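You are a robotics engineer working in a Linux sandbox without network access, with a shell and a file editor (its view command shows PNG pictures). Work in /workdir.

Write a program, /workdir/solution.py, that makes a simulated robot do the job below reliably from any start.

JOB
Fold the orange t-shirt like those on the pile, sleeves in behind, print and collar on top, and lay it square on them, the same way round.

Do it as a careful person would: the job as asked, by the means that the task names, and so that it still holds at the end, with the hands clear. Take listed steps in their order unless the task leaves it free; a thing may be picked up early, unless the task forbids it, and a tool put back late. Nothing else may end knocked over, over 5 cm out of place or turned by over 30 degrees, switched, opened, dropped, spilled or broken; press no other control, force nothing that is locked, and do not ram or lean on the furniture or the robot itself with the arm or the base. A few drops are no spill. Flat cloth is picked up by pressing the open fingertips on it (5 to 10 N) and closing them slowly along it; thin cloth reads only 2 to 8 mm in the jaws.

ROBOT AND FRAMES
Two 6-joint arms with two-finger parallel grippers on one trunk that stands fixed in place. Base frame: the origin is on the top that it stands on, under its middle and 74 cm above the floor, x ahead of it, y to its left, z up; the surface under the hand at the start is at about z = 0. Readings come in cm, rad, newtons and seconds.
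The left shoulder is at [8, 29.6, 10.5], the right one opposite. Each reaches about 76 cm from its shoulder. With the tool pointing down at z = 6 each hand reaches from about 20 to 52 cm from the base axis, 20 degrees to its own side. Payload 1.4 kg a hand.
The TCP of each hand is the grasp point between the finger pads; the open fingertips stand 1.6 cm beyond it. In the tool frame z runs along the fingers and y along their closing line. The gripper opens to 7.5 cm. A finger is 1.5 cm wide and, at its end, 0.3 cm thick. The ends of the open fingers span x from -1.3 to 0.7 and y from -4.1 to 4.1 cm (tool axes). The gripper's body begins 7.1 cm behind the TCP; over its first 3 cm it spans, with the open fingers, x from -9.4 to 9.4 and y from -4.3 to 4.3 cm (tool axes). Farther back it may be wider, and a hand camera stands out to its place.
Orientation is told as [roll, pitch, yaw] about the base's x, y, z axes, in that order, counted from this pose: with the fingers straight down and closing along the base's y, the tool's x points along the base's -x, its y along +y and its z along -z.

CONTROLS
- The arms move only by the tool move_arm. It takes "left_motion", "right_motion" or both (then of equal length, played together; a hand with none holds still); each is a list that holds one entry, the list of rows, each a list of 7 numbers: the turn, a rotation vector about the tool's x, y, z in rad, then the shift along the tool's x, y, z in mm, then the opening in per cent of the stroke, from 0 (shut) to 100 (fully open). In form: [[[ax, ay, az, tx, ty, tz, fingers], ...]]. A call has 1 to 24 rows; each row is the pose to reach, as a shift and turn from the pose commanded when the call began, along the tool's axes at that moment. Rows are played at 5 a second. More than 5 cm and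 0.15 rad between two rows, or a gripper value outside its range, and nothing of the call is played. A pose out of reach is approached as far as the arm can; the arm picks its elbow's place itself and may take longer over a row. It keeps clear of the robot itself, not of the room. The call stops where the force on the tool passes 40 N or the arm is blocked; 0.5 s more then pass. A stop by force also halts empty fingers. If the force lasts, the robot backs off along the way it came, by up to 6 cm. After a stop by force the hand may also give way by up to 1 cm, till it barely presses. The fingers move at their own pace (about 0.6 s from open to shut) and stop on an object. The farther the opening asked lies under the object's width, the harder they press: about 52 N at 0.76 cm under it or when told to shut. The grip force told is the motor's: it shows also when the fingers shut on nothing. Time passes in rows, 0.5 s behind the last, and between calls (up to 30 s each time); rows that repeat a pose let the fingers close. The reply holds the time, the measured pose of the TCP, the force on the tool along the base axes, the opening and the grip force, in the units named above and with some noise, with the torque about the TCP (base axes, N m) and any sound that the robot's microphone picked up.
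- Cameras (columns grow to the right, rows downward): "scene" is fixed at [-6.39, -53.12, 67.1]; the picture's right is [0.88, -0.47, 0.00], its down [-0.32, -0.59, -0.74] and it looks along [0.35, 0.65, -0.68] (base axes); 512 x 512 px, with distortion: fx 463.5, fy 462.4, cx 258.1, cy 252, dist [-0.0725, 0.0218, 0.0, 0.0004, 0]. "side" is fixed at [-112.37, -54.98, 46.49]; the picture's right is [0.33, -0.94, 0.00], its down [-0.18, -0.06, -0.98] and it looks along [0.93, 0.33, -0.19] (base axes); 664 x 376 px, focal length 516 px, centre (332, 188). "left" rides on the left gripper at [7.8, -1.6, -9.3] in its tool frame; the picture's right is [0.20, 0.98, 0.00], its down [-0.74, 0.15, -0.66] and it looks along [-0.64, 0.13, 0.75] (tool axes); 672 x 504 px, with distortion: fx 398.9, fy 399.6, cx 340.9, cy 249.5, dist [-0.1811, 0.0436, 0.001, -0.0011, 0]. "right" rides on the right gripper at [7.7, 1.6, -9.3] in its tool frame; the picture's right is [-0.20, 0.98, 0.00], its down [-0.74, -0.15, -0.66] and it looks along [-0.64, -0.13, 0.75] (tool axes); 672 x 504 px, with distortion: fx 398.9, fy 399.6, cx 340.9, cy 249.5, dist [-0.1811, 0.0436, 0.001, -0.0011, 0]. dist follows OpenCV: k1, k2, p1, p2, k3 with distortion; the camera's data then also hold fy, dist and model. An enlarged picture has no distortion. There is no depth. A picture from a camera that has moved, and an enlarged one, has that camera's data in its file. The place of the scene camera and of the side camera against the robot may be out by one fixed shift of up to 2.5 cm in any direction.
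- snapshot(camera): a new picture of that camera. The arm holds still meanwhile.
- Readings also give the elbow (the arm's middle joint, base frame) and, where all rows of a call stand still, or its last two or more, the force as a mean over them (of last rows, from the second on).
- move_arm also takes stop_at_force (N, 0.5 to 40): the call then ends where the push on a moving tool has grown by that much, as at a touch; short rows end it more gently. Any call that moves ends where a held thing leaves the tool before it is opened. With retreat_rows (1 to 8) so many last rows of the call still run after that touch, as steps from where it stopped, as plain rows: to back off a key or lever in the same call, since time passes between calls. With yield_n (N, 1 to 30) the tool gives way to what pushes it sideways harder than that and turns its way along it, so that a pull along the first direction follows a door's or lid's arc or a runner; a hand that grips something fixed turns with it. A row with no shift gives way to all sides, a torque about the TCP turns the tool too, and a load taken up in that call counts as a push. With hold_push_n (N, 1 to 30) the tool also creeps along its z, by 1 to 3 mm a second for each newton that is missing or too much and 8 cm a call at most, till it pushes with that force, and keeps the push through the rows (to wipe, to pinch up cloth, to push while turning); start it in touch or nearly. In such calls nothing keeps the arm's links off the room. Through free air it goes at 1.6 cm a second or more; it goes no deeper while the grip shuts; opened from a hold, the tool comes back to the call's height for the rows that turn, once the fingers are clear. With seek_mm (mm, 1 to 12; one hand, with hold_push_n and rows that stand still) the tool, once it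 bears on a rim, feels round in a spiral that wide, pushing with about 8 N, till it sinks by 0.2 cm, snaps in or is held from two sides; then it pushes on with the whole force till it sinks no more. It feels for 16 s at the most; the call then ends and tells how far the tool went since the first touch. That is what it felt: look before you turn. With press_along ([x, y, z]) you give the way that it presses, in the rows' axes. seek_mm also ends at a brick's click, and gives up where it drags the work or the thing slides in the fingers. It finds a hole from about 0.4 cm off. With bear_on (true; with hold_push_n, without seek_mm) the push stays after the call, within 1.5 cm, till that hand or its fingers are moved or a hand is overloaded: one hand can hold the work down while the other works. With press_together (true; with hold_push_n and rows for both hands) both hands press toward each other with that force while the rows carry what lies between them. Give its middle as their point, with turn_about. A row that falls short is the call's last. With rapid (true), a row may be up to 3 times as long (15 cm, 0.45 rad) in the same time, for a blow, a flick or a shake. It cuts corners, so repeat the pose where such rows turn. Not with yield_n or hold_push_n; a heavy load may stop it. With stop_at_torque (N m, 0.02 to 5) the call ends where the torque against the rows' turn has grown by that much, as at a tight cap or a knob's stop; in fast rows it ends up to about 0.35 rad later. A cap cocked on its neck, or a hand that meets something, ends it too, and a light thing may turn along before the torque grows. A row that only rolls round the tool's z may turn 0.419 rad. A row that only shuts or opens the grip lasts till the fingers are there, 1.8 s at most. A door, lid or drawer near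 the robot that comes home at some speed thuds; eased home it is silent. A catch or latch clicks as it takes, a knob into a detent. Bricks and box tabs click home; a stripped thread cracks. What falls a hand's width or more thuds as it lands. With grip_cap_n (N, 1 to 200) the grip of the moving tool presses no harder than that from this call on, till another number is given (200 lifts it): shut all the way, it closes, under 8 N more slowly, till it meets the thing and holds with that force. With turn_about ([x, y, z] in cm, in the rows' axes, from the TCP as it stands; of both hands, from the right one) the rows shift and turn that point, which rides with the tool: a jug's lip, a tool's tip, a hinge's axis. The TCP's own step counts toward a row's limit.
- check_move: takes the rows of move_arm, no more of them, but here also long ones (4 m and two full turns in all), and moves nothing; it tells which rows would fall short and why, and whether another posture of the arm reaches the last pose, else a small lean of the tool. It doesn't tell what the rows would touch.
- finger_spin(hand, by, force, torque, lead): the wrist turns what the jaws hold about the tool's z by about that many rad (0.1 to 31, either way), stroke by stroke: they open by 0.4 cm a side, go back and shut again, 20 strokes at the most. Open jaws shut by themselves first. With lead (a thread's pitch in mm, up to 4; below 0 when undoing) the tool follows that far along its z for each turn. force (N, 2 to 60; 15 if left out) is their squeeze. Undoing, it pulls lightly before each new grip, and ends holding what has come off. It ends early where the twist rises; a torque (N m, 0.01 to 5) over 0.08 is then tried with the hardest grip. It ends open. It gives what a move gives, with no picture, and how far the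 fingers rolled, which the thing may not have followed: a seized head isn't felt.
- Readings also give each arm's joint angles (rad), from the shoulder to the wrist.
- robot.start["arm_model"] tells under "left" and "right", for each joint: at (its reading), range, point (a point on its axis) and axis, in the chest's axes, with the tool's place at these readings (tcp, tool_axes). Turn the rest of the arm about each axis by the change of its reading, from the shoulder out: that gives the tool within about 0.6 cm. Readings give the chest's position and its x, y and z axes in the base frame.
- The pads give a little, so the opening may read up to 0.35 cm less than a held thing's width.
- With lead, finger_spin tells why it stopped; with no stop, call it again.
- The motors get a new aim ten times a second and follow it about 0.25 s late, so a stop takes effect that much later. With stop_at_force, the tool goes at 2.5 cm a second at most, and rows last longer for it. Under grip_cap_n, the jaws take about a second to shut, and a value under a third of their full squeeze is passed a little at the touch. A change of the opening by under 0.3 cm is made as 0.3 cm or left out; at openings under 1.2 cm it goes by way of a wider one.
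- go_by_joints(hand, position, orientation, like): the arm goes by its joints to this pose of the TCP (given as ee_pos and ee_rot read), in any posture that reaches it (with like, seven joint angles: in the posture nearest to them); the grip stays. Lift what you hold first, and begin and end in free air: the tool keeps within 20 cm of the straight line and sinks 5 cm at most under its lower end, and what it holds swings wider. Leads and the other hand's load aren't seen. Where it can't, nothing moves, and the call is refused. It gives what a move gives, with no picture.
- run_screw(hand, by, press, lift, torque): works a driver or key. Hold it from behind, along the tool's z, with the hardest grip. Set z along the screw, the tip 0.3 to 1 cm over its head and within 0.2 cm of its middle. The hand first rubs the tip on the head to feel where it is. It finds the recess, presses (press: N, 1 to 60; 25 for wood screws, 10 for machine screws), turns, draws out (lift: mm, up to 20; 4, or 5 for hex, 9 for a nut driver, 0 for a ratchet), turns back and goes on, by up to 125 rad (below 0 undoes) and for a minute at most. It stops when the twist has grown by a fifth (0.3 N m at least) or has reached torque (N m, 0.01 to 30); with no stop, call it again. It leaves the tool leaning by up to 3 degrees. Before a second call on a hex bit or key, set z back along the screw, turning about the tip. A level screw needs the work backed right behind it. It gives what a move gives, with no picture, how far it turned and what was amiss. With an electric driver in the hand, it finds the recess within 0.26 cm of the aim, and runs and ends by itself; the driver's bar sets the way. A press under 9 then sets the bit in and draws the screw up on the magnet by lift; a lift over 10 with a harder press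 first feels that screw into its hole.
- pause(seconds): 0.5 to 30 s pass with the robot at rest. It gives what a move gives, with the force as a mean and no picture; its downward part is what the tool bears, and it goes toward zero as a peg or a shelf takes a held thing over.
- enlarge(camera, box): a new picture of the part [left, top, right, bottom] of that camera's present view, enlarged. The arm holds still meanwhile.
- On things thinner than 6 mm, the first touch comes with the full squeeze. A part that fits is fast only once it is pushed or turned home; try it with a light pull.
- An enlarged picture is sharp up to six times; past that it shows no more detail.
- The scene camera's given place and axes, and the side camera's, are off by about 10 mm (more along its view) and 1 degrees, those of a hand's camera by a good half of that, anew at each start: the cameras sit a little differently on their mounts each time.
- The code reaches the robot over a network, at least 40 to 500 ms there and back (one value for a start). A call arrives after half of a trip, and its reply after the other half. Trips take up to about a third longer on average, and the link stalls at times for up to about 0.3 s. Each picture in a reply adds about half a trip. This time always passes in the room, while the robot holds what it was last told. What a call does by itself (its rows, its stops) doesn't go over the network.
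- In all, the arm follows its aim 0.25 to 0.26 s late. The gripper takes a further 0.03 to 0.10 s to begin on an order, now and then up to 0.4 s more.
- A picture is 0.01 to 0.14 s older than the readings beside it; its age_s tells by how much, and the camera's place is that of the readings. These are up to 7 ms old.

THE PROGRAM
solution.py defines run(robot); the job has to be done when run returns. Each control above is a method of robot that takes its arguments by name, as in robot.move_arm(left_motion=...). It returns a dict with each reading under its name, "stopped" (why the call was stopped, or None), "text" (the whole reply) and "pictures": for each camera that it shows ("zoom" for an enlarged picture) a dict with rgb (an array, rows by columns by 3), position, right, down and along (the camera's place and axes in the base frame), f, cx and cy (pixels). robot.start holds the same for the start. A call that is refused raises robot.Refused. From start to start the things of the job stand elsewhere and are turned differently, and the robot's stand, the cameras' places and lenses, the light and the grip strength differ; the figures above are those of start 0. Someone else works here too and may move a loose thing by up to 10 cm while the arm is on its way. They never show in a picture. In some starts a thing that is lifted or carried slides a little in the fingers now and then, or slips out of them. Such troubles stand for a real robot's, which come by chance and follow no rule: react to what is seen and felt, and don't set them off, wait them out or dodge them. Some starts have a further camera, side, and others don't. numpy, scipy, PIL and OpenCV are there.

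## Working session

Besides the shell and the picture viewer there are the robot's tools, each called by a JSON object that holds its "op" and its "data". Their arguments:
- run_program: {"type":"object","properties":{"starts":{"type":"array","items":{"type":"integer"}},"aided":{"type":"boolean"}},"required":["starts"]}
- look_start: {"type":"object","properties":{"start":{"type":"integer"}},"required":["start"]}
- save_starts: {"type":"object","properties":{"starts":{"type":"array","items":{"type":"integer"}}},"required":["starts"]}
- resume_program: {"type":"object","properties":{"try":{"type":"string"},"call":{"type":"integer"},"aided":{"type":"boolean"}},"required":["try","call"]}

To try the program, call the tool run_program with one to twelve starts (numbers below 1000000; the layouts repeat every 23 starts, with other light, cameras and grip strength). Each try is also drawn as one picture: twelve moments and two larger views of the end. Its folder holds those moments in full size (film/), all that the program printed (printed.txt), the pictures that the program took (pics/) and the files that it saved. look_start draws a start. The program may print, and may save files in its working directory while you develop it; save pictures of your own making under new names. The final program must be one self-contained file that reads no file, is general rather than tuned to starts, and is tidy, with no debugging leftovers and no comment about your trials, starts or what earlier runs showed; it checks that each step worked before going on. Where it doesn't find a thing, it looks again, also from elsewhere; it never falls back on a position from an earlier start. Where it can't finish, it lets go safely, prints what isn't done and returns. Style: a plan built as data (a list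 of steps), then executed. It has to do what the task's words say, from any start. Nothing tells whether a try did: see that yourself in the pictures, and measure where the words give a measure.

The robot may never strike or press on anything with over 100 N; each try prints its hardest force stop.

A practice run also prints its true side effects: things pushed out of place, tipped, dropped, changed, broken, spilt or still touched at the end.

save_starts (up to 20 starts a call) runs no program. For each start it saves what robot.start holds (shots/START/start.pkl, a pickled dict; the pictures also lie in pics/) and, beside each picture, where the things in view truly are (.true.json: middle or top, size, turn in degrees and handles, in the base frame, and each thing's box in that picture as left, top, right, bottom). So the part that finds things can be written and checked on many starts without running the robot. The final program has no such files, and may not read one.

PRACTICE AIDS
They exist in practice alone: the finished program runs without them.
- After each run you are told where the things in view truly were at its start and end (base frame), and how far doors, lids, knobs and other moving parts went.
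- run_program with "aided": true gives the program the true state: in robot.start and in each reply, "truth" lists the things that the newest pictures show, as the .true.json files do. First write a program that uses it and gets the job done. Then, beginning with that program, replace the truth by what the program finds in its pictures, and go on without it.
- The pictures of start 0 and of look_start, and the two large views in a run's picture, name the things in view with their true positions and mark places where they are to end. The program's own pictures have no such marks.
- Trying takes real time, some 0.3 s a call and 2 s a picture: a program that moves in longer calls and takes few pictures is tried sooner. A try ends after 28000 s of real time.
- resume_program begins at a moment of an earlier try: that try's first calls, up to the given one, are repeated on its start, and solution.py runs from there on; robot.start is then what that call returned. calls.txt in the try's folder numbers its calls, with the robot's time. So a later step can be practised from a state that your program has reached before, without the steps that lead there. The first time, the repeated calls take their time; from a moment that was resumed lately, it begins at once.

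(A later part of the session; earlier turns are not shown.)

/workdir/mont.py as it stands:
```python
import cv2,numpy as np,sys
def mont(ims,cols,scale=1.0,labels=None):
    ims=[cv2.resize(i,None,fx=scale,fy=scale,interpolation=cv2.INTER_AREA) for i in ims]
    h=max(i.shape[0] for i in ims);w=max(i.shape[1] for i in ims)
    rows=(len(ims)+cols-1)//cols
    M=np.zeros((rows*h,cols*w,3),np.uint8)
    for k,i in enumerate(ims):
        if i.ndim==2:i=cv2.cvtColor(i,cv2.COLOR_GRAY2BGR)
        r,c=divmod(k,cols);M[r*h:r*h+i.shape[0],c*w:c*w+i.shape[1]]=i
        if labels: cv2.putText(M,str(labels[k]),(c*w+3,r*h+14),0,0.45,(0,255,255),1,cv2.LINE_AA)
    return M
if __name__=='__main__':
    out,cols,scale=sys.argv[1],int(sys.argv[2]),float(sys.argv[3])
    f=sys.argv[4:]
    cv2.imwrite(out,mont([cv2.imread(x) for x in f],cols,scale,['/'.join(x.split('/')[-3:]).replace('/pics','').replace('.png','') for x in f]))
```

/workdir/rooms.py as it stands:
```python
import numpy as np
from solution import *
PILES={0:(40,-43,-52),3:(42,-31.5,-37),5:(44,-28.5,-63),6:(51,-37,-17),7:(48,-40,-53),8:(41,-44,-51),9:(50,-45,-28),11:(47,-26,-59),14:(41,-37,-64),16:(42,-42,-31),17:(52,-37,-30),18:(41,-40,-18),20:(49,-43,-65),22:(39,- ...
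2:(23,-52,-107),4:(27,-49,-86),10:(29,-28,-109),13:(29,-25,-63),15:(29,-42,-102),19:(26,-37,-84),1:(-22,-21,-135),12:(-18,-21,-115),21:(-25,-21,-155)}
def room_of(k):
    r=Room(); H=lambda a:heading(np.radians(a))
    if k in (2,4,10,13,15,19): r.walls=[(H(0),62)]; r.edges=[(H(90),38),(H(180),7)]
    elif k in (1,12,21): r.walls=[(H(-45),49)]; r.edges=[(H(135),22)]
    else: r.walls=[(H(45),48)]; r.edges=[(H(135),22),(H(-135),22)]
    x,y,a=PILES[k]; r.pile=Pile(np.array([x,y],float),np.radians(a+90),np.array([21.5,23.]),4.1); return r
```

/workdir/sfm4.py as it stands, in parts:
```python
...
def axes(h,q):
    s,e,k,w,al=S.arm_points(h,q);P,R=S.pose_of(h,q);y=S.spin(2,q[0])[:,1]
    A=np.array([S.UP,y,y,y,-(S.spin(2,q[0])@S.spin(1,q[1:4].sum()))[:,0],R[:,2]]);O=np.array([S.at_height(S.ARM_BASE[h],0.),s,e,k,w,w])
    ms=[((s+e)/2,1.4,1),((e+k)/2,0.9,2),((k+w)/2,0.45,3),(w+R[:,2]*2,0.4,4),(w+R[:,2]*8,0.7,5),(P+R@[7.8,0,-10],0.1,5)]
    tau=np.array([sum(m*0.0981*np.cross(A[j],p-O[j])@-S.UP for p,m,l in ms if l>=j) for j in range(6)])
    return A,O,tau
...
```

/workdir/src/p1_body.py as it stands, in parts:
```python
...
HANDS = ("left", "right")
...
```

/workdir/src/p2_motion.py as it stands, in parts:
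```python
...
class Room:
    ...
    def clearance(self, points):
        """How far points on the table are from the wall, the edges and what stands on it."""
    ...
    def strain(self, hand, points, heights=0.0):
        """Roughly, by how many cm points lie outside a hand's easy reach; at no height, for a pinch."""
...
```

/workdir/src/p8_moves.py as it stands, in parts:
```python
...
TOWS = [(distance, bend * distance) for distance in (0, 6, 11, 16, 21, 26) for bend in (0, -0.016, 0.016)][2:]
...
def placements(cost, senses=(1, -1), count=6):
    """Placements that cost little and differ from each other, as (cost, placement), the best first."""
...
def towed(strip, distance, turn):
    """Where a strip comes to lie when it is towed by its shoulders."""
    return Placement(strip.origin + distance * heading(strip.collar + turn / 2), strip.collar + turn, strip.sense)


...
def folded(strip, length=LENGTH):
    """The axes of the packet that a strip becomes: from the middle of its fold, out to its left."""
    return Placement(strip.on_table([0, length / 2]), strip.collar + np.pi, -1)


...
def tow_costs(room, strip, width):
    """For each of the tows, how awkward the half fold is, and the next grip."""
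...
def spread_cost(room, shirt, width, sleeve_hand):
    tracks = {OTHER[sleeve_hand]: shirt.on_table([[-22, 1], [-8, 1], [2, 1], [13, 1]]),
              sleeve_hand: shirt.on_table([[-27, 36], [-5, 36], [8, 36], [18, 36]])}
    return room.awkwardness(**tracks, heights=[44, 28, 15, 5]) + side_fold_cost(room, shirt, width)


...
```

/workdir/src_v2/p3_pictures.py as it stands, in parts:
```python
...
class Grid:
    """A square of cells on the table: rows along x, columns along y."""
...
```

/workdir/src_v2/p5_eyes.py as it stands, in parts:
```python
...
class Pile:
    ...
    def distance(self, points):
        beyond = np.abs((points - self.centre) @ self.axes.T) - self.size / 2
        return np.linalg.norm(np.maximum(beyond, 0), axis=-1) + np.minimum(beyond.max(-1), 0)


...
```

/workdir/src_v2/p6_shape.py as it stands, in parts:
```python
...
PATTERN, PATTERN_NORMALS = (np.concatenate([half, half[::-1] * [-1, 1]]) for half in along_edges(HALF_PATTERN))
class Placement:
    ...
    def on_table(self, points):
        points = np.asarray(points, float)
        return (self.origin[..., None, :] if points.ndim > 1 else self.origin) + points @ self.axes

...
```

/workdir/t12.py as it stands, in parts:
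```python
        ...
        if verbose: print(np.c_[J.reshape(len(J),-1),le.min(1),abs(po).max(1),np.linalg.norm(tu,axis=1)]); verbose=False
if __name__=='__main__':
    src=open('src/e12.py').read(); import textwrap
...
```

```bash
cd /workdir; cat src/e4.py src/e5.py
```

```text
def probe(r, arms):
    rng = np.random.default_rng(START); out = []
    lo, hi = [-2.4, -0.7, 0.6, -1.2, -1.3, -1.98], [2.4, 1.3, 2.7, 1.47, 1.3, 1.98]
    def gaps(h, j, o):
        b = balls_of(h, j); n = len(HAND_BALLS)
        return np.stack([gap(b, RADII, balls_of(OTHER[h], o), RADII), gap(b[..., :-3, :], RADII[:-3], TRUNK_BALLS[:, :3], TRUNK_BALLS[:, 3]),
                gap(b[..., :n, :], RADII[:n], b[..., -5:, :], RADII[-5:]), (b[..., :n, 2] - RADII[:n]).min(-1) + 8,
                ((b[..., 8, :2] - b[..., -1, :2]) * unit(b[..., -2, :2] - b[..., -1, :2])).sum(-1)], -1)
    t0 = time.time()
    while time.time() - t0 < 500:
        h = HANDS[rng.integers(2)]; o = OTHER[h]; kind = len(out) % 3
        B = rng.uniform(lo, hi, (300, 6)); O = rng.uniform(lo, hi, (300, 6)); A = np.clip(B + rng.normal(size=B.shape) * 0.25, lo, hi)
        if kind == 0: B[:, 0] = -SIDE[h] * abs(B[:, 0]) * 0.6; O[:, 0] = -SIDE[o] * abs(O[:, 0]) * 0.6; A[:, 0] = B[:, 0] + rng.normal(size=300) * .3
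        else: O[:] = arms.joints[o]
        gA, gB = gaps(h, A, O), gaps(h, B, O)
        ok = np.flatnonzero((gA.min(1) > 5) & (gB[:, kind] < -2) & (np.delete(gB, kind, 1).min(1) > 4))
        for i in ok[:6]:
            s = np.linspace(0, 1, 7)[1:, None]
            W = {h: np.r_[arms.joints[h] + s * (A[i] - arms.joints[h]), A[i] + np.linspace(0, 1, 19)[1:, None] * (B[i] - A[i])], o: np.r_[arms.joints[o] + s * (O[i] - arms.joints[o]), [O[i]] * 18]}
            if min(gaps(h, W[h][:6], W[o][:6]).min(), gaps(o, W[o][:6], W[h][:6]).min()) < 4: continue
            m = {}
            for k in HANDS:
                p, R = arms.command[k]; P, X = pose_of(k, W[k])
                m[k + "_motion"] = [np.c_[Rotation.from_matrix(R.T @ X).as_rotvec(), 10 * (P - p) @ R, np.full(24, 100.)].tolist()]
            try: out.append((h, kind, W, r.r.check_move(**m)["text"]))
            except r.Refused as e: out.append((h, kind, W, "refused " + str(e)))
            break
    pickle.dump(out, open("probe.pkl", "wb"))

def draw(shirt, name, marks=()):
    g = shirt.grid; acc = 0; ws = 1e-6
    for v in shirt.views:
        w = (v.steepness(g) ** 6 * (v.from_above(v.clear, g, 0.4) > 0.99))[..., None]; acc = acc + w * v.from_above(v.rgb, g, 0.8); ws = ws + w
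    im = np.ascontiguousarray((acc / ws)[::-1, ::-1, ::-1].astype(np.uint8)); n = len(im) - 1
    px = lambda p: (n - ((np.asarray(p)[..., :2] - g.corner) / g.cell)[..., ::-1]).round().astype(np.int32)
    cv2.polylines(im, [px(shirt.rim)], True, (0, 255, 255), 1)
    for t, p in marks: cv2.circle(im, tuple(map(int, px(p))), 2, (255, 0, 0), -1); cv2.putText(im, t, tuple(map(int, px(p) + 3)), 0, 0.45, (255, 0, 0), 1)
    cv2.imwrite(name, im)

def pinch(arms, eyes, grips, opening=4.5, force=4.0):
    """grips: hand -> (point, closing, slack)"""
    r = arms.robot
    opts = {h: arms.pinch_postures(h, np.array(g[0][:2]), g[1], g[2]) for h, g in grips.items()}
    if len(grips) == 2:
        c = opts["left"][2][:, None] + opts["right"][2] + 1.5 * arms_crowding(balls_of("left", opts["left"][0], opening)[:, None], balls_of("right", opts["right"][0], opening)[None])
        pick = dict(zip(HANDS, np.unravel_index(c.argmin(), c.shape)))
    else: pick = dict.fromkeys(grips, 0)
    down = {h: opts[h][0][i] for h, i in pick.items()}; above = {h: opts[h][1][i] for h, i in pick.items()}
    high = {}
    for h in grips:
        p, R = pose_of(h, above[h]); j, c = arms.postures(h, p + 5 * UP, R); high[h] = j[np.argmin(c + ((j - above[h]) ** 2).sum(1))]
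        if len(grips) == 1: arms.make_way(OTHER[h], balls_of(h, np.array([high[h], down[h], arms.joints[h]])), RADII, 8)
    arms.travel(high, dict.fromkeys(grips, opening))
    arms.play({h: [above[h]] for h in grips}); arms.trim(grips)
    for h in grips: r.snapshot(camera=h)
    press = {h: down[h] + push_offset(h, down[h], -force * UP) for h in grips}
    arms.play({h: [down[h], press[h]] for h in grips}, 8.0)
    for attempt in range(2):
        try:
            if CLOSE == 0: arms.play({h: [press[h] + push_offset(h, down[h], -2.0 * UP)] for h in grips}, openings=dict.fromkeys(grips, 0.0), rows=7)
            else: arms.play({h: [press[h]] for h in grips}, openings=dict.fromkeys(grips, 0.0), rows=CLOSE)
            break
        except Failure: pass
    held = {h: pose_of(h, down[h]) for h in grips}
    arms.play({h: [above[h], high[h]] for h in grips})
    for h in grips: r.snapshot(camera=h)
    if min(arms.width(h) for h in grips) < 0.08: raise Failure("empty")
    return held
def release(arms, hands, op=3.5):
    arms.play({}, openings=dict.fromkeys(hands, op), rows=1)
    arms.carry({h: [(arms.pose(h)[0] + 8 * UP, arms.pose(h)[1])] for h in hands})
def shake(arms, hands, n=3):
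    rows = {}
    for h in hands:
        q = arms.joints[h].copy(); dq = np.array([0, 0.06, -0.17, -0.05, 0, 0]); q[2] = max(q[2], 0.7)
        rows[h] = np.array([q + dq, q - dq] * n + [arms.joints[h]])
    arms.send(rows, {h: np.zeros(len(rows[h])) for h in hands})
YC = 6.0
def lay2(arms, held, span, height=56):
    r = arms.robot
    line = bearing(held["left"][0] - held["right"][0])
    W = {h: spin(2, wrap(np.pi / 2 - line)) @ held[h][1] for h in HANDS}
    P = lambda pts, sp: {h: [(np.array([x, YC + SIDE[h] * sp / 2, z], float), W[h]) for x, z in pts] for h in HANDS}
    sp = max(min(span, np.linalg.norm(held["left"][0] - held["right"][0])), 22)
    arms.carry(P([(34, 30), (40, height)], sp), 25)
    while sp < 72:
        got = np.linalg.norm(arms.measured("left")[0] - arms.measured("right")[0])
        if sp - got > 3.5: break
        sp = max(sp + 7, span); arms.carry(P([(40, height)], sp))
    r.say("   span", sp, got); sp = got + 0.5
    shake(arms, HANDS)
    r.tr(); r.snapshot(camera="scene")
    if "side" in r.start["pictures"]: r.snapshot(camera="side")
    low = min(p[2] for p in r.truth["own_corners"] + [r.truth["neck"]]); L = height - low + 2
    arms.carry(P([(50, L + 2), (50, L - 6), (max(50 - L * 0.7, 22), 11), (max(50 - L, 15), 4)], sp), 20)
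    arms.carry(P([(max(50 - L, 15), 3.5)], sp - 2))
    release(arms, HANDS)
def string(arms, h, held, height):
    p, R = held[h]; s = SIDE[h]
    path = {h: [(np.array([40, YC - s * 20, height]), R), (np.array([40, YC - s * 27, height - 12]), R), (np.array([40, YC + s * 24, 5.]), R)]}
    if h == "right": path = {h: [(np.array([25, 11, 64.]), R), (np.array([22, 16, 52.]), R), (np.array([50, -27, 5.]), R)]}
    arms.travel({OTHER[h]: np.array([-s * 1.0, -0.7, 1.9, 1.3, 0, 0.])})
    arms.carry({h: path[h][:1]}, 25); arms.robot.tr(); arms.robot.snapshot(camera="scene")
    arms.carry({h: path[h][1:]}, 22)
    release(arms, [h])
CLOSE = [0, 1, 2][START // 23 % 3]
def run(robot):
    r = Spy(robot); room = Room()
    arms = r.arms = Arms(r, room)
    try:
        if START >= 2300: probe(r, arms)
        else: go(r, arms, Eyes(r, arms))
    except Exception: r.say(traceback.format_exc()); print("failed")
def go(r, arms, eyes):
    r.tag = "survey"; middle, views = survey(arms, eyes); room = arms.room; p = room.pile
    r.say("SURVEY", [(round(np.degrees(bearing(n))), float(o)) for n, o in room.walls + room.edges], "pile", p.centre.round(1), round(np.degrees(p.collar) - 90, 1), p.size.round(1), round(p.top, 1))
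    r.say("ERR", *[np.degrees(arms.misread[h]).round(1) for h in HANDS], *[eyes.mount_error[h][:3].round(1) for h in HANDS])
    pickle.dump((arms.misread, eyes.mount_error, room.walls, room.edges, vars(p)), open("cal.pkl", "wb"))
    n = [0]
    def look(c=(33.0, YC), rad=26):
        r.tag = "look%d" % n[0]; s = eyes.outline(ring(np.array(c), rad)); r.tr(); r.tag = "work"
        t = r.truth; K = np.array(t["own_corners"] + [t["neck"]])[:, :2]; r.say("   area", s.area)
        draw(s, "top%d.png" % n[0], zip("1234n", K)); n[0] += 1
        return s, K
    s, K = look(middle, 16)
    if abs(bearing(room.walls[0][0])) > 0.3: return
    across = START // 69 % 2
    def grip(p, slack=0.5, across=across):
        p = s.rim[np.linalg.norm(s.rim - p, axis=1).argmin()]; d = s.inward(p)
        return (p + (1.6 if across else 1.0) * d, bearing(d) + across * np.pi / 2, slack)
    def far(p): return s.rim[np.linalg.norm(s.rim - p, axis=1).argmax()]
    def pair(a, b):
        if a[1] < b[1]: a, b = b, a
        return pinch(arms, eyes, {"left": grip(a), "right": grip(b)})
    def step1(): string(arms, "left", pinch(arms, eyes, {"left": grip(K[4], 1.0)}), 56)
    def step2(): string(arms, "right", pinch(arms, eyes, {"right": grip(far([40, 60]))}), 65)
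    def step3(): a = far([40, 60]); lay2(arms, pair(a, far(a)), 58, 45)
    def step4(): lay2(arms, pair(K[0], K[1]), 38)
    def step5(): lay2(arms, pair(K[2], K[3]), 42)
    for f in (step1, step2, step3, step4, step5):
        for attempt in range(2):
            try: f(); done = True
            except Failure as e:
                r.say("FAIL", f.__name__, e); done = False; arms.play({}, openings=dict.fromkeys(HANDS, STROKE))
            s, K = look()
            if done: break

class Grip:
    def __init__(self, point, closing, slack=0.3, opening=4.0, height=0.0, shift=0.0, goal=None, turn=0.0):
        self.goal, self.turn = goal, turn
        self.point, self.closing, self.slack, self.opening, self.height, self.shift = np.asarray(point)[:2], unit(np.asarray(closing, float)), slack, opening, height, shift
def edge_grip(edge, inward, bite=2.5, opening=4.0, **k):
    return Grip(edge + (bite - opening / 2) * inward, inward, opening=opening, shift=0.35 * opening, **k)
def tipped(way, angle):
    """Turn that swings down-pointing fingers toward a level direction."""
    return Rotation.from_rotvec(angle * np.array([way[1], -way[0], 0.0])).as_matrix()
def upright(R):
    ax = np.cross(R[:, 2], -UP) + 1e-9; return Rotation.from_rotvec(unit(ax) * np.arccos(np.clip(-R[2, 2], -1, 1))).as_matrix() @ R
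def snap(arms, *cams):
    for c in cams: arms.robot.snapshot(camera=c)
def pinch(arms, grips, force=4.0):
    cost, grips = arms.share_out(grips); cost, ways = arms.pinch_plan(grips)
    if not ways: raise Failure("no way to pinch")
    for h in grips:
        if len(grips) == 1: arms.make_way(OTHER[h], balls_of(h, np.array([*ways[h], arms.joints[h]])), RADII, 14)
    arms.travel({h: w[0] for h, w in ways.items()}, {h: g.opening for h, g in grips.items()})
    arms.play({h: [w[1]] for h, w in ways.items()}); arms.trim(grips)
    arms.play({h: [w[2], w[2] + push_offset(h, w[2], -force * UP)] for h, w in ways.items()}, 8.0)
    snap(arms, *grips); end = {}
    for h, g in grips.items():
        p, R = pose_of(h, ways[h][2]); end[h] = joints_for(h, p + at_height(g.shift * g.closing, 0.0), R)[0]
    arms.play({h: [j + push_offset(h, j, -(force + 2) * UP)] for h, j in end.items()}, openings=dict.fromkeys(grips, 0.0), rows=7)
    arms.play({h: [j, j + (ways[h][1] - ways[h][2]) / 2] for h, j in end.items()})
    snap(arms, *grips)
    if min(arms.width(h) for h in grips) < 0.08: raise Failure("empty")
    return {h: (tip_of(h, j)[0], upright(tip_of(h, j)[1])) for h, j in end.items()}
def release(arms, hands, op=2.5):
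    snap(arms, *hands)
    arms.play({}, openings=dict.fromkeys(hands, op), rows=1)
    P = {h: arms.pose(h) for h in hands}
    arms.carry({h: [(p - 4 * R[:, 2], R), (p - 5 * R[:, 2] + 4 * UP, R)] for h, (p, R) in P.items()}, 12)
def fold_over(arms, held, line, out, tilt=0.8, top=9.0, land=1.2):
    paths = {}
    for h, (p, R) in held.items():
        rad = (p[:2] - line) @ out
        paths[h] = [(at_height(p[:2] - rad * (1 - np.cos(a)) * out, land + min(0.8 * rad, top) * np.sin(a)), tipped(out, tilt * min(a / 2.2, 1)) @ R) for a in np.linspace(0, np.pi, 6)[1:]]
        if len(held) == 1: arms.make_way(OTHER[h], np.array([q + 8 * UP for q, _ in paths[h]]), 10.0)
    arms.carry(paths, 14); release(arms, held)
def rectangle(s, along):
    pts = s.grid.points[s.mask]; a = bearing(along) + np.radians(np.arange(-20, 20, 0.5))
    lo, hi = np.percentile(pts @ heading(np.r_[a - np.pi / 2, a]).T, [2, 98], axis=0).reshape(2, 2, -1)
    i = (hi - lo).prod(0).argmin(); ax = heading(np.array([a[i] - np.pi / 2, a[i]]))
    return (lo + hi)[:, i] / 2 @ ax, ax, (hi - lo)[:, i] / 0.96
def variant():
    for i in range(99):
        try: os.mkdir("/tmp/var/%d" % i); return i
        except FileExistsError: pass
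def run(robot):
    r = Spy(robot)
    try: go(r, *restore(r, "009_start2", 131))
    except Exception: r.say(traceback.format_exc()); print("failed")
def go(r, arms, eyes):
    n = [0]; V = variant(); r.say("variant", V, time.ctime())
    def look(c, rad=26):
        r.tag = "look%d" % n[0]; s = eyes.outline(ring(np.array(c), rad)); r.tr(); r.tag = "work"
        t = r.truth; K = np.array(t["own_corners"] + [t["neck"]])[:, :2]; r.say("   area", s.area)
        draw(s, "top%d.png" % n[0], zip("1234n", K)); n[0] += 1
        return s, K
    def rim(p): return s.rim[np.linalg.norm(s.rim - p, axis=1).argmin()]
    s, K = look((38, 5))
    a, b = rim(K[1]), rim(K[2])
    pl = Placement((27, -22), np.pi / 2, -1); out = pl.axes[0]
    turn = wrap(bearing(pl.on_table(SLEEVE_END) - pl.on_table(HEM_CORNER)) - bearing(b - a)); line = unit(b - a)
    G = [edge_grip(p, unit(s.inward(p) + V * l), 3.0, goal=pl.on_table(q), turn=turn) for p, l, q in ((a, line, HEM_CORNER), (b, -line, SLEEVE_END))]
    held = pinch(arms, G)
    at = {"right": np.array([15.0, 1.5]), "left": np.array([24.5, 35.0])}
    def P(stages, pull=0.0): return {h: [(at_height(pl.on_table([c + d + (q[0] - c) * np.cos(np.radians(f)), q[1] + pull * np.sign(q[1] - 20)]), z + (q[0] - c) * np.sin(np.radians(f))), tipped(out, t) @ spin(2, turn) @ held[h][1]) for c, f, d, z, t in stages] for h, q in at.items()}
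    arms.carry(P([(-5, 90, -14, 0, 0), (-27, 90, 6, 5, 0)]), 22)
    arms.carry(P([(-27, 90, 6, 5, 0)], 1.5)); r.tr(); snap(arms, "scene", "side")
    arms.carry(P([(-27, 90, -1, 2, 0), (-22, 86, 0, 0, 0), (-10, 78, 0, 0, -0.2), (2, 58, 0, 0.5, -0.5), (10.8, 55, 0, 0.8, -0.3)], 0.7), 15); r.tr(); snap(arms, "scene")
    arms.carry(P([(10.8, 95, 0, 0.3, 0), (10.8, 140, 0, 0.3, 0.5), (10.8, 180, 0, 1.5, 0.7)], 0.3), 15)
    release(arms, HANDS)
    s, K = look((35, 0))
    w = 1.0 * (PATTERN[:, 0] > -9); sc, pl = fit_pattern(s, w)[0]; r.say("fit", sc, pl.origin, pl.collar, pl.sense); out, along = pl.axes
    draw(s, "top1.png", zip("1234n", K), [pl.on_table(PATTERN)])
    a, b = (s.rim[((s.rim - p) @ d - 0.3 * np.linalg.norm(s.rim - p, axis=1)).argmax()] for p, d in ((pl.on_table(HEM_CORNER), unit(out - along)), (pl.on_table(SLEEVE_END), unit(out + 0.3 * along))))
    G = [edge_grip(a + 1.2 * along, -out, 2.2), edge_grip(b, s.inward(b), 3.5)]
    for g in ([G] if V == 0 else [G[1:], G[:1]]):
        fold_over(arms, pinch(arms, g), pl.on_table([10.8, 0]), out)
        s, K = look((30, 0))
    c, ax, size = rectangle(s, along); r.say("rect", c, np.degrees(bearing(ax[1])), size)
    e = 1 if V == 0 else -1
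    ends = [rim(c + k * size[1] / 2 * ax[1]) for k in (e, -e)]
    held = pinch(arms, [edge_grip(ends[0], -e * ax[1], 2.5)])
    fold_over(arms, held, np.mean(ends, 0) + e * 0.7 * ax[1], e * ax[1], top=12, land=2.0)
    s, K = look(c - e * 11 * ax[1], 16)
    c, ax, size = rectangle(s, along); r.say("rect", c, np.degrees(bearing(ax[1])), size)
    pile = arms.room.pile; cd = heading(pile.collar - 0.35); inward = -e * ax[1]
    turn = wrap(bearing(e * cd) - bearing(inward)); cd = -cd; goal = pile.centre + 8.5 * cd
    g = edge_grip(rim(c - size[1] / 2 * inward), inward, 4.5, 6.5, goal=goal, turn=turn, slack=0.3); g.shift = 1.0
    arms.share_out = lambda G: (0, {"right": G[0]})
    (p, R), = pinch(arms, [g]).values()
    arms.travel({"left": np.array([1.0, -0.7, 1.9, 1.3, 0, 0.])})
    arms.carry({"right": [(p + at_height(6 * inward, 13), R), (p + at_height(16 * inward, 21), R), (p + at_height(17 * inward, 31), R)]}, 14); r.tr(); snap(arms, "scene", "right")
    R = spin(2, turn) @ R
    arms.carry({"right": [(np.array([38, -28, 32.]), spin(2, -turn / 2) @ R), (at_height(goal - 17 * cd, 31), R)]}, 18); r.tr(); snap(arms, "scene", "right")
    arms.carry({"right": [(at_height(goal - d * cd, z + pile.top), tipped(-cd, t) @ R) for d, z, t in ((18, 20, 0), (13, 15, 0.2), (3, 6, 0.6), (0, 1.5, 0.7))]}, 10)
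    release(arms, ["right"], 4.0)
    s.views = eyes.look_around("right", ring(pile.centre, 15.0), 2, 40.0); r.tr(); snap(arms, "scene")
    draw(s, "top9.png", grid=Grid(pile.centre, 20, 0.1), height=5.5)
```

```bash
cd /workdir; cat src/e3.py src/e16.py src/e17.py; cat fake.py dry.py; ls runs | head -100
```

```text
def pinch(arms, grips, opening=5.0, force=6.0):
    """grips: hand -> (point, closing, slack)"""
    opts = {h: arms.pinch_postures(h, np.array(g[0][:2]), g[1], g[2]) for h, g in grips.items()}
    if len(grips) == 2:
        c = opts["left"][2][:, None] + opts["right"][2] + 1.5 * arms_crowding(balls_of("left", opts["left"][0], opening)[:, None], balls_of("right", opts["right"][0], opening)[None])
        pick = dict(zip(HANDS, np.unravel_index(c.argmin(), c.shape))); arms.robot.say("pair cost", c.min())
    else: pick = dict.fromkeys(grips, 0)
    down = {h: opts[h][0][i] for h, i in pick.items()}; above = {h: opts[h][1][i] for h, i in pick.items()}
    high = {}
    for h in grips:
        p, R = pose_of(h, above[h]); j, c = arms.postures(h, p + 5 * UP, R); high[h] = j[np.argmin(c + ((j - above[h]) ** 2).sum(1))]
    arms.travel(high, dict.fromkeys(grips, opening))
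    arms.play({h: [above[h]] for h in grips})
    for h in grips:
        arms.robot.snapshot(camera=h)
    arms.play({h: [down[h], down[h] + push_offset(h, down[h], -force * UP)] for h in grips}, 8.0, rest=2)
    arms.robot.say("   mean", [arms.reading.get(h + "_mean force") for h in grips])
    arms.play({}, openings=dict.fromkeys(grips, 0.0), rows=6)
    for h in grips: arms.robot.snapshot(camera=h)
    return {h: pose_of(h, down[h]) for h in grips}
def release(arms, hands, op=3.5):
    arms.play({}, openings=dict.fromkeys(hands, op), rows=1)
    arms.carry({h: [(arms.pose(h)[0] + 8 * UP, arms.pose(h)[1])] for h in hands})
def shake(arms, hands, d, n=3):
    rows = {}
    for h in hands:
        p, R = arms.pose(h); q = arms.joints[h]
        J = (pose_of(h, q + 1e-4 * np.eye(6))[0] - p).T / 1e-4
        dq = np.array([0, 0.06, -0.17, -0.05, 0, 0]); q = q.copy(); q[2] = max(q[2], 0.7)
        rows[h] = np.array([q + dq, q - dq] * n + [arms.joints[h]])
    arms.send(rows, {h: np.zeros(len(rows[h])) for h in hands})
def lay2(arms, held, span, style, height=54):
    line = bearing(held["left"][0] - held["right"][0])
    W = {h: spin(2, wrap(np.pi / 2 - line)) @ held[h][1] for h in HANDS}
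    P = lambda pts, sp=span: {h: [(np.array([x, SIDE[h] * sp / 2, z], float), W[h]) for x, z in pts] for h in HANDS}
    sp0 = min(span, np.linalg.norm(held["left"][0] - held["right"][0]))
    path = P([(34, 30)], (sp0 + span) / 2)
    far = style != "out"
    x0 = 42 if style == "in" else 24
    arms.carry({h: [(held[h][0] + 8 * UP, held[h][1])] + path[h] + P([(x0, height)])[h] for h in HANDS}, 25)
    arms.robot.tr()
    shake(arms, HANDS, np.array([3.0, 0, 4.5]))
    arms.robot.tr(); arms.robot.snapshot(camera="scene"); arms.robot.snapshot(camera="side")
    if style == "in": arms.carry(P([(52, 46), (50, 36), (22, 10), (13, 4)]), 20)
    if style == "out": arms.carry(P([(17, 35), (44, 10), (52, 4)]), 20)
    if style == "fling": arms.carry(P([(50, height), (48, 36), (30, 12), (13, 5)]), 60)
    release(arms, HANDS)
def run(robot):
    r = Spy(robot); room = Room(); room.walls = [(np.array([1.0, 0]), 61.0)]
    arms = r.arms = Arms(r, room); eyes = Eyes(r, arms)
    try: go(r, arms, eyes)
    except Exception: r.say(traceback.format_exc()); print("failed")
def go(r, arms, eyes):
    k = START // 23; first, style = k % 3, ["in", "out", "fling", "in"][k // 3 % 4]
    r.say("variant", first, style)
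    r.tag = "cal"; rng = np.random.default_rng(k)
    for i in range(10):
        goals = {}
        for h in HANDS:
            c = np.array([[18, 0], [12, -12], [12, 12], [22, -42 if h == "right" else 20]][rng.integers(4)]) + rng.normal(size=2) * 3
            j, place, frame = eyes.stations[h]; ray = unit(at_height(c, 0) - place)
            ok = np.argsort(-(ray * (frame[:, :, 2] - 0.2 * frame[:, :, 1])).sum(1))[:800]; ok = rng.choice(ok, 300)
            B = balls_of(h, j[ok]); c = arms.room.crowding(B) + np.maximum(3 - (SIDE[h] * B[..., 1] - RADII).min(-1), 0)
            goals[h] = j[ok[c.argmin()]]
        arms.travel(goals)
        for h in HANDS: r.snapshot(camera=h)
    def look():
        r.tag = "look"; eyes.overlook(np.array([33.0, 0]), 26); r.snapshot(camera="scene"); r.tr(); r.tag = "work"
        t = r.truth; return np.array(t["own_corners"] + [t["neck"]])[:, :2], np.array(t["centre"][:2])
    def grip(p, c, slack=0.6):
        d = unit(c - p); return (p + 1.0 * d, bearing(d), slack)
    def pair(a, b, c):
        if a[1] < b[1]: a, b = b, a
        return pinch(arms, {"left": grip(a, c, 0.9), "right": grip(b, c, 0.9)})
    K, c = look()
    if first == 0:
        held = pinch(arms, {"right": grip(K[4], c, 1.5), "left": grip(K[2], c, 1.5)}, 6.0)
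        lay2(arms, held, 24, style)
    else:
        held = pinch(arms, {"left": grip(K[4 if first == 1 else 2], c, 1.5)}, 6.0); p, R = held["left"]
        arms.travel({"right": np.array([0, -0.3, 1.8, 1.2, 0, 0.])})
        arms.carry({"left": [(p + 10 * UP, R), (np.array([32, -15, 58.]), R)]}, 25); r.tr()
        shake(arms, ["left"], np.array([3.0, 0, 4.5])); r.tr(); r.snapshot(camera="scene"); r.snapshot(camera="side")
        arms.carry({"left": [(np.array([32, -18, 44.]), R), (np.array([32, 25, 5.]), R)]}, 22)
        release(arms, ["left"])
    for it in range(2):
        K, c = look()
        if it == 1 and np.linalg.norm(K[2] - K[3]) > 36 and r.truth["lies_open"] > 0.6:
            ax = unit(K[4] - (K[0] + K[1]) / 2); sd = np.array([-ax[1], ax[0]]); sd *= np.sign(sd[1])
            held = pinch(arms, {h: (K[4] + SIDE[h] * 14 * sd - 3 * ax, bearing(ax), 0.3) for h in HANDS}); lay2(arms, held, 29, style)
        elif np.linalg.norm(K[2] - K[3]) > 14: lay2(arms, pair(K[2], K[3], c), 48, style)
        elif np.linalg.norm(K[0] - K[1]) > 14: lay2(arms, pair(K[0], K[1], c), 33, style)
        else: lay2(arms, pair(K[2 + np.argmax(np.linalg.norm(K[2:4] - c, axis=1))], K[4], c), 24, style)
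    look()
BASE = "024_start2"
def go(r, arms, eyes):
    V = variant(); r.say("variant", V, time.ctime()); look = looker(r, eyes)
    s = look(Placement((23.7, 3.9), 2.05, 1).on_table(box(12, -25, 25)))
    c, ax, size = rectangle(s, heading(2.05)); strip = Placement(c - size[1] / 2 * ax[1], bearing(ax[1]), 1); G = {}
    for h in HANDS:
        e = s.tip(strip.on_table([SIDE[h] * size[0] / 2, 0]), [SIDE[h], -1] @ ax); d = unit([-SIDE[h], 1] @ ax); q = strip.on_shirt(e + 2.0 * d)
        G[h] = Grip(e, d, [stop(towed(strip, size[1], 13 * k, 0.15 * k).on_table(q), z, 0.15 * k, speed=10) for k, z in ((0.2, 1.8), (0.6, 1.5), (0.95, 1.5), (1, 0.6))], 2.0)
    do(arms, [G]); t = towed(strip, size[1], 13, 0.15)
    s = look(t.on_table(box(12, -2, 49)))
    c, ax, size = rectangle(s, -t.axes[1]); strip = Placement(c - size[1] / 2 * ax[1], bearing(ax[1]), -1); ax = strip.axes
    r.say("rect", t.on_shirt(c), np.degrees(wrap(bearing(-ax[1]) - t.collar)), size)
    K = {h: s.nearest(strip.on_table([SIDE[h] * (size[0] / 2 + 0.5), 1.2])) for h in HANDS}
    MODE.update(hem=[-1, 1], hem_turn=1.3, bite=2.2)
    do(arms, half_fold(strip, size[1], K, 5, 0, 3), 1); strip = towed(strip, size[1], 5, 0)
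    s = look(strip.on_table(box(13, 20, 49)))
    c, ax, sz = rectangle(s, ax[1]); r.say("rect", c, np.degrees(bearing(ax[1])), sz)
    p = Placement(c - sz[1] / 2 * ax[1], bearing(ax[1]), -1); ax = p.axes; G = {}
    for h in HANDS:
        e = s.tip(p.on_table([SIDE[h] * sz[0] / 2, 0]), [SIDE[h], -1] @ ax); d = unit([-SIDE[h], 1] @ ax); q = e + 3.0 * d
        G[h] = Grip(e, d, [stop(q + k * np.array([-10, 8]), z, speed=10) for k, z in ((0.3, 3), (0.95, 3), (1, 0.6))], 3.0)
    do(arms, [G]); s = look(ring(c + [-10, 8], 17.))
    c, ax, sz = rectangle(s, ax[1]); r.say("rect", c, np.degrees(bearing(ax[1])), sz)
BASE = "030_start2"
def go(r, arms, eyes):
    V = variant(); r.say("variant", V, time.ctime()); look = looker(r, eyes); pile = arms.room.pile
    s = look(ring(np.array([29.5, -5.7]), 17.))
    c, ax, size = rectangle(s, heading(-0.87)); p = Placement(c - size[1] / 2 * ax[1], bearing(ax[1]), -1); ax = p.axes
    if V == 0:
        MODE.update(open=[-1, -0.2], open_turn=0.0)
        G = delivery(p, size, {h: s.nearest(p.on_table([SIDE[h] * (size[0] / 2 + 1), size[1] - 4.3])) for h in HANDS}, pile)
    if V == 1:
        MODE.update(open=[-1, -1], open_turn=0.7)
        G = delivery(p, size, {h: s.nearest(p.on_table([SIDE[h] * size[0] / 2, size[1]])) + 2.2 * unit([-SIDE[h], -1] @ ax) for h in HANDS}, pile)
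        for g in G[0].values(): g.point = g.point - 1.0 * g.inward; g.opening = 7.2
    if V == 2:
        e = s.nearest(p.on_table([-size[0] / 2, size[1]])); d = unit(c - e)
        G = [{"right": Grip(e, d, [stop(q, z, speed=10) for q, z in ((e, 4), ([27, -38], 7), ([24, -60], 6.5), ([23.8, -62], 5))], 6.0, 0.2, 7.2, 0.3, 0.1)}]
    do(arms, G, 4)
    s.views = eyes.look_around("right", ring(pile.centre, 17.0), 2, 40.0); r.tr(); snap(arms, "scene")
    draw(s, "top9.png", grid=Grid(pile.centre, 22.4, 0.1), height=5.5)
# kinematic stand-in robot for dry runs
import pickle,numpy as np,copy,json
from scipy.spatial.transform import Rotation as Rot
import solution as S
class Fake:
    class Refused(Exception): pass
    def __init__(s,start):
        s.start=pickle.load(open(f'/workdir/shots/{start}/start.pkl','rb'))
        s.start['truth']=json.load(open(f'/workdir/shots/{start}/pics/000_scene.true.json'))['things']
        s.st=copy.copy(s.start); s.c={h:(np.array(s.st[h+'_ee_pos']),Rot.from_euler('xyz',s.st[h+'_ee_rot']).as_matrix()@S.TOOL_DOWN) for h in S.HANDS}
    def move_arm(s,**k):
        m=3 if k.get('rapid') else 1
        for h in S.HANDS:
            if h+'_motion' in k:
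                p,R=q0=s.c[h]
                for i,r in enumerate(k[h+'_motion'][0]):
                    q=(p+R@np.array(r[3:6])/10,R@Rot.from_rotvec(r[:3]).as_matrix())
                    if S.joints_for(h,*q)[1]<-0.02: print('!!!! unreachable',h,i,q[0],S.joints_for(h,*q))
                    if np.linalg.norm(q[0]-q0[0])>5*m or S.angle_between(q[1],q0[1])>0.15*m: print('!!!! too long',np.linalg.norm(q[0]-q0[0]),S.angle_between(q[1],q0[1]))
                    q0=q
                s.c[h]=q;n=i+1; s.st[h+'_width']=max(0.3,round(r[6]*.075,2))
                s.st[h+'_ee_pos']=list(q[0].round(2));s.st[h+'_ee_rot']=list(Rot.from_matrix(q[1]@S.TOOL_DOWN).as_euler('xyz'))
        s.st['t']+=n*.2+.5
        return copy.copy(s.st)
    def snapshot(s,camera): return {**s.st,'pictures':{camera:s.st['pictures'][camera]}}
    def pause(s,seconds): return s.st
    def check_move(s,**k): return {'text':'ok'}
    def go_by_joints(s,**k): return s.st
import fake,solution as S,numpy as np,os,time,lg,sys,copy,pickle
rb=fake.Fake(2)
L=lg.load('/workdir/runs/'+sys.argv[1]); pics=rb.start['pictures']; rb.start=dict(L[int(sys.argv[2])][2]); rb.start['pictures']=pics
o=pickle.load(open('/workdir/cache/009_start2_look3.pkl','rb')); rb.start['truth']=[o['truth']]; rb.st=copy.copy(rb.start)
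res=S.restore
def restore(*a):
    arms,eyes=res(*a); rb.c=dict(arms.command); return arms,eyes
S.restore=restore
n=[int(sys.argv[3])]
def cm(views,grid,h):
    q=S.Placement((29.5,-5.7),-.87,1).on_shirt(grid.points); st=(abs(q)<[11,12]).all(-1)
    return 1.0*st,np.ones(st.shape,bool)
S.cloth_map=cm
t=time.time();S.run(rb);print(time.time()-t)
003_start24
004_start0
005_start2
006_start25
006_start48
006_start71
006_start94
007_start117
007_start140
007_start163
007_start186
007_start2
007_start209
007_start232
007_start25
007_start255
007_start48
007_start71
007_start94
008_start0
008_start1
008_start11
008_start130
008_start2
008_start2302
008_start2304
008_start27
008_start5
008_start61
008_start88
008_start96
009_start0
009_start1
009_start11
009_start130
009_start2
009_start27
009_start48
009_start5
009_start61
009_start71
009_start88
009_start96
010_start2
011_start2
012_start2
013_start2
014_start2
015_start2
016_start2
017_start2
019_start117
019_start2
019_start25
019_start48
019_start71
019_start94
020_start2
021_start2
022_start2
023_start2
024_start2
025_start2
026_start2
027_start2
028_start2
029_start2
030_start2
031_start2
032_start2
033_start2
```

```bash
cd /workdir; rm -f v/m.png; python3 mont.py v/m.png 3 0.8 shots/0/pics/000_scene.png shots/1/pics/000_scene.png shots/2/pics/000_scene.png shots/5/pics/000_scene.png shots/13/pics/000_scene.png shots/12/pics/000_scene.png; cat shots/0/pics/000_scene.true.json | head -c 2500; ls cache
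```

```text
{"time_s": 0.0, "things": [{"name": "orange t-shirt", "centre": [16.4, -9.9, 2.6], "corners": [[23.4, -23.7, 1.6], [23.1, -3.2, 2.2], [13.4, 4.2, 0.2], [3.8, -12.7, 0.8]], "top_z": 8.0, "own_corners": [[12.0, -12.3, 0.2], [17.9, -10.2, 2.7], [4.0, -11.7, 0.2], [21.2, -17.2, 0.1]], "lies_open": 0.2, "neck": [13.4, 2.3, 0.3], "box": [175, 280, 321, 375]}, {"name": "folded orange t-shirt", "centre": [40.2, -42.7, 3.1], "size": [21.5, 24.4, 2.1], "yaw": -52.0, "tilt": 0, "foot_top_z": [2.1, 4.1], "box": [411, 337, 524, 501]}, {"name": "folded orange t-shirt", "centre": [40.2, -43.0, 1.0], "size": [21.5, 24.4, 2.1], "yaw": -54.0, "tilt": 0, "foot_top_z": [-0.2, 2.2], "box": [400, 353, 524, 514]}]}009_start130_look0.pkl
009_start130_look1.pkl
009_start130_look2.pkl
009_start130_look3.pkl
009_start130_look4.pkl
009_start130_look5.pkl
009_start27_look0.pkl
009_start27_look1.pkl
009_start27_look2.pkl
009_start27_look3.pkl
009_start27_look4.pkl
009_start2_look0.pkl
009_start2_look1.pkl
009_start2_look2.pkl
009_start2_look3.pkl
009_start2_look4.pkl
009_start2_look5.pkl
009_start48_look0.pkl
009_start48_look1.pkl
009_start48_look2.pkl
009_start48_look3.pkl
009_start48_look4.pkl
009_start48_look5.pkl
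009_start61_look0.pkl
009_start61_look1.pkl
009_start61_look2.pkl
009_start61_look3.pkl
009_start61_look4.pkl
009_start61_look5.pkl
009_start71_look0.pkl
009_start71_look1.pkl
009_start71_look2.pkl
009_start71_look3.pkl
009_start71_look4.pkl
009_start71_look5.pkl
009_start71_look6.pkl
009_start88_look0.pkl
009_start88_look1.pkl
009_start88_look2.pkl
009_start88_look3.pkl
009_start88_look4.pkl
009_start88_look5.pkl
009_start88_look6.pkl
009_start96_look0.pkl
009_start96_look1.pkl
009_start96_look2.pkl
009_start96_look3.pkl
009_start96_look4.pkl
009_start96_look5.pkl
009_start96_look6.pkl
010_start2_look0.pkl
```

View /workdir/v/m.png

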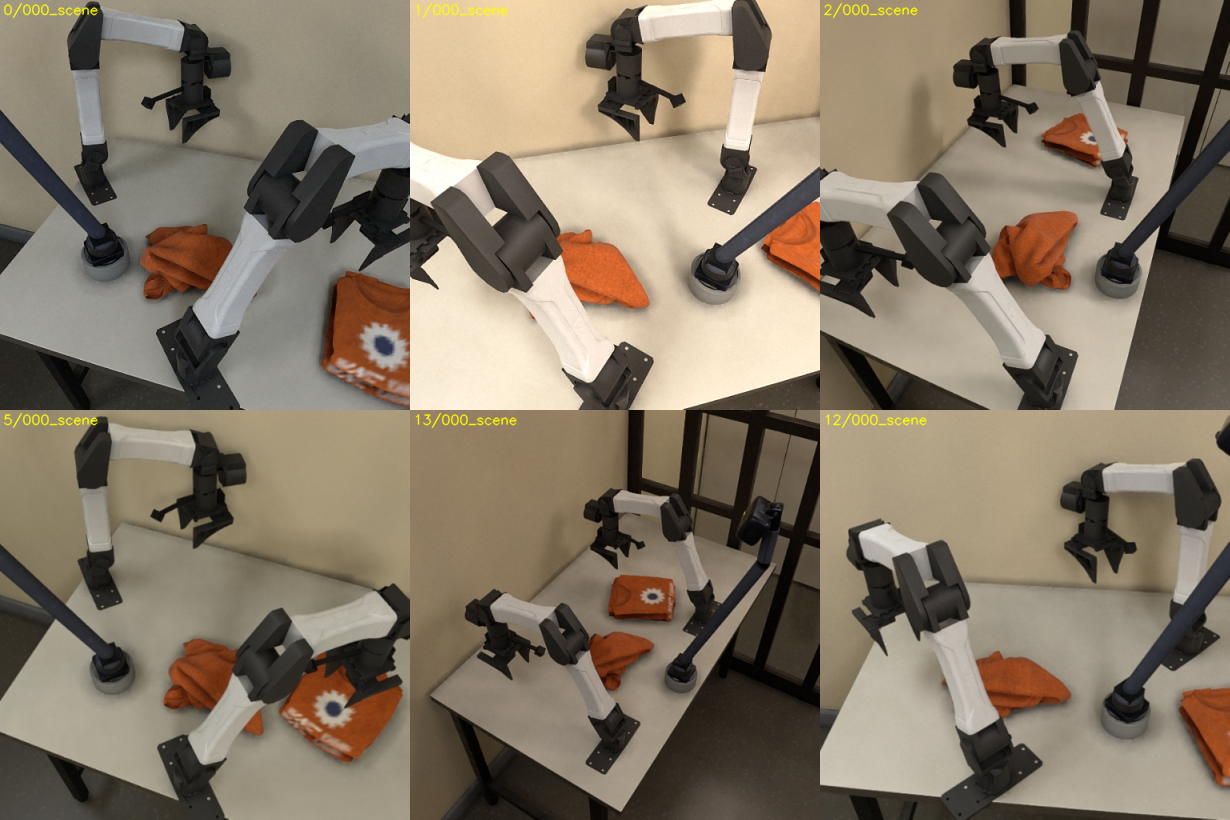

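```bash
cd /workdir; cat > maps.py <<'EOF'
from rooms import *
def mapimg(room,shapes=(),title='',cell=0.35):
    g=Grid((20,-8),58,cell); c=room.clearance(g.points)
    im=np.where((c>0)[...,None],235,120).astype(np.uint8).repeat(3,-1); im[room.pile.distance(g.points)<0]=(0,120,255)
    for h,ch in zip(HANDS,(0,2)): im[...,ch]=np.where((room.strain(h,g.points)<2)&(c>0),200,im[...,ch])
    im=np.ascontiguousarray(im[::-1,::-1]); n=len(im)-1
    px=lambda p:(n-((np.asarray(p)[...,:2]-g.corner)/g.cell)[...,::-1]).round().astype(np.int32)
    p=room.pile; cv2.polylines(im,[px([p.centre,p.centre+10*p.axes[1]])],False,(0,0,0),1)
    for pts,col in shapes: cv2.polylines(im,[px(pts)],True,col,1)
    cv2.putText(im,title,(3,14),0,0.45,(0,0,0),1); return im
def sheet(ims,cols,name='v/m.png'):
    ims=list(ims)+[ims[0]*0]*(-len(ims)%cols)
    cv2.imwrite(name,np.vstack([np.hstack(ims[i:i+cols]) for i in range(0,len(ims),cols)]))
def rect(P,w,a,b): return P.on_table([[-w/2,a],[w/2,a],[w/2,b],[0,b-2],[-w/2,b]])
if __name__=='__main__':
    import sys; W=21.6; ims=[]
    for k in map(int,sys.argv[1:]):
        room=room_of(k)
        for hand,sense in itertools.product(HANDS,(1,-1)):
            c,P=next(placements(lambda p:spread_cost(room,p,W,hand),[sense])); t=TOWS[tow_costs(room,P,W).argmin()]
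            ims.append(mapimg(room,[(P.on_table(np.minimum(PATTERN,[W/2,99])),(200,0,0)),(rect(folded(towed(P,*t)),W,0,24),(0,0,255))],'L%d %s %d c%.0f'%(k,hand,sense,c)))
    sheet(ims,4)
EOF
time python3 maps.py 0 11 13
```

```text
real	0m14.553s
user	0m14.601s
sys	0m0.123s
```

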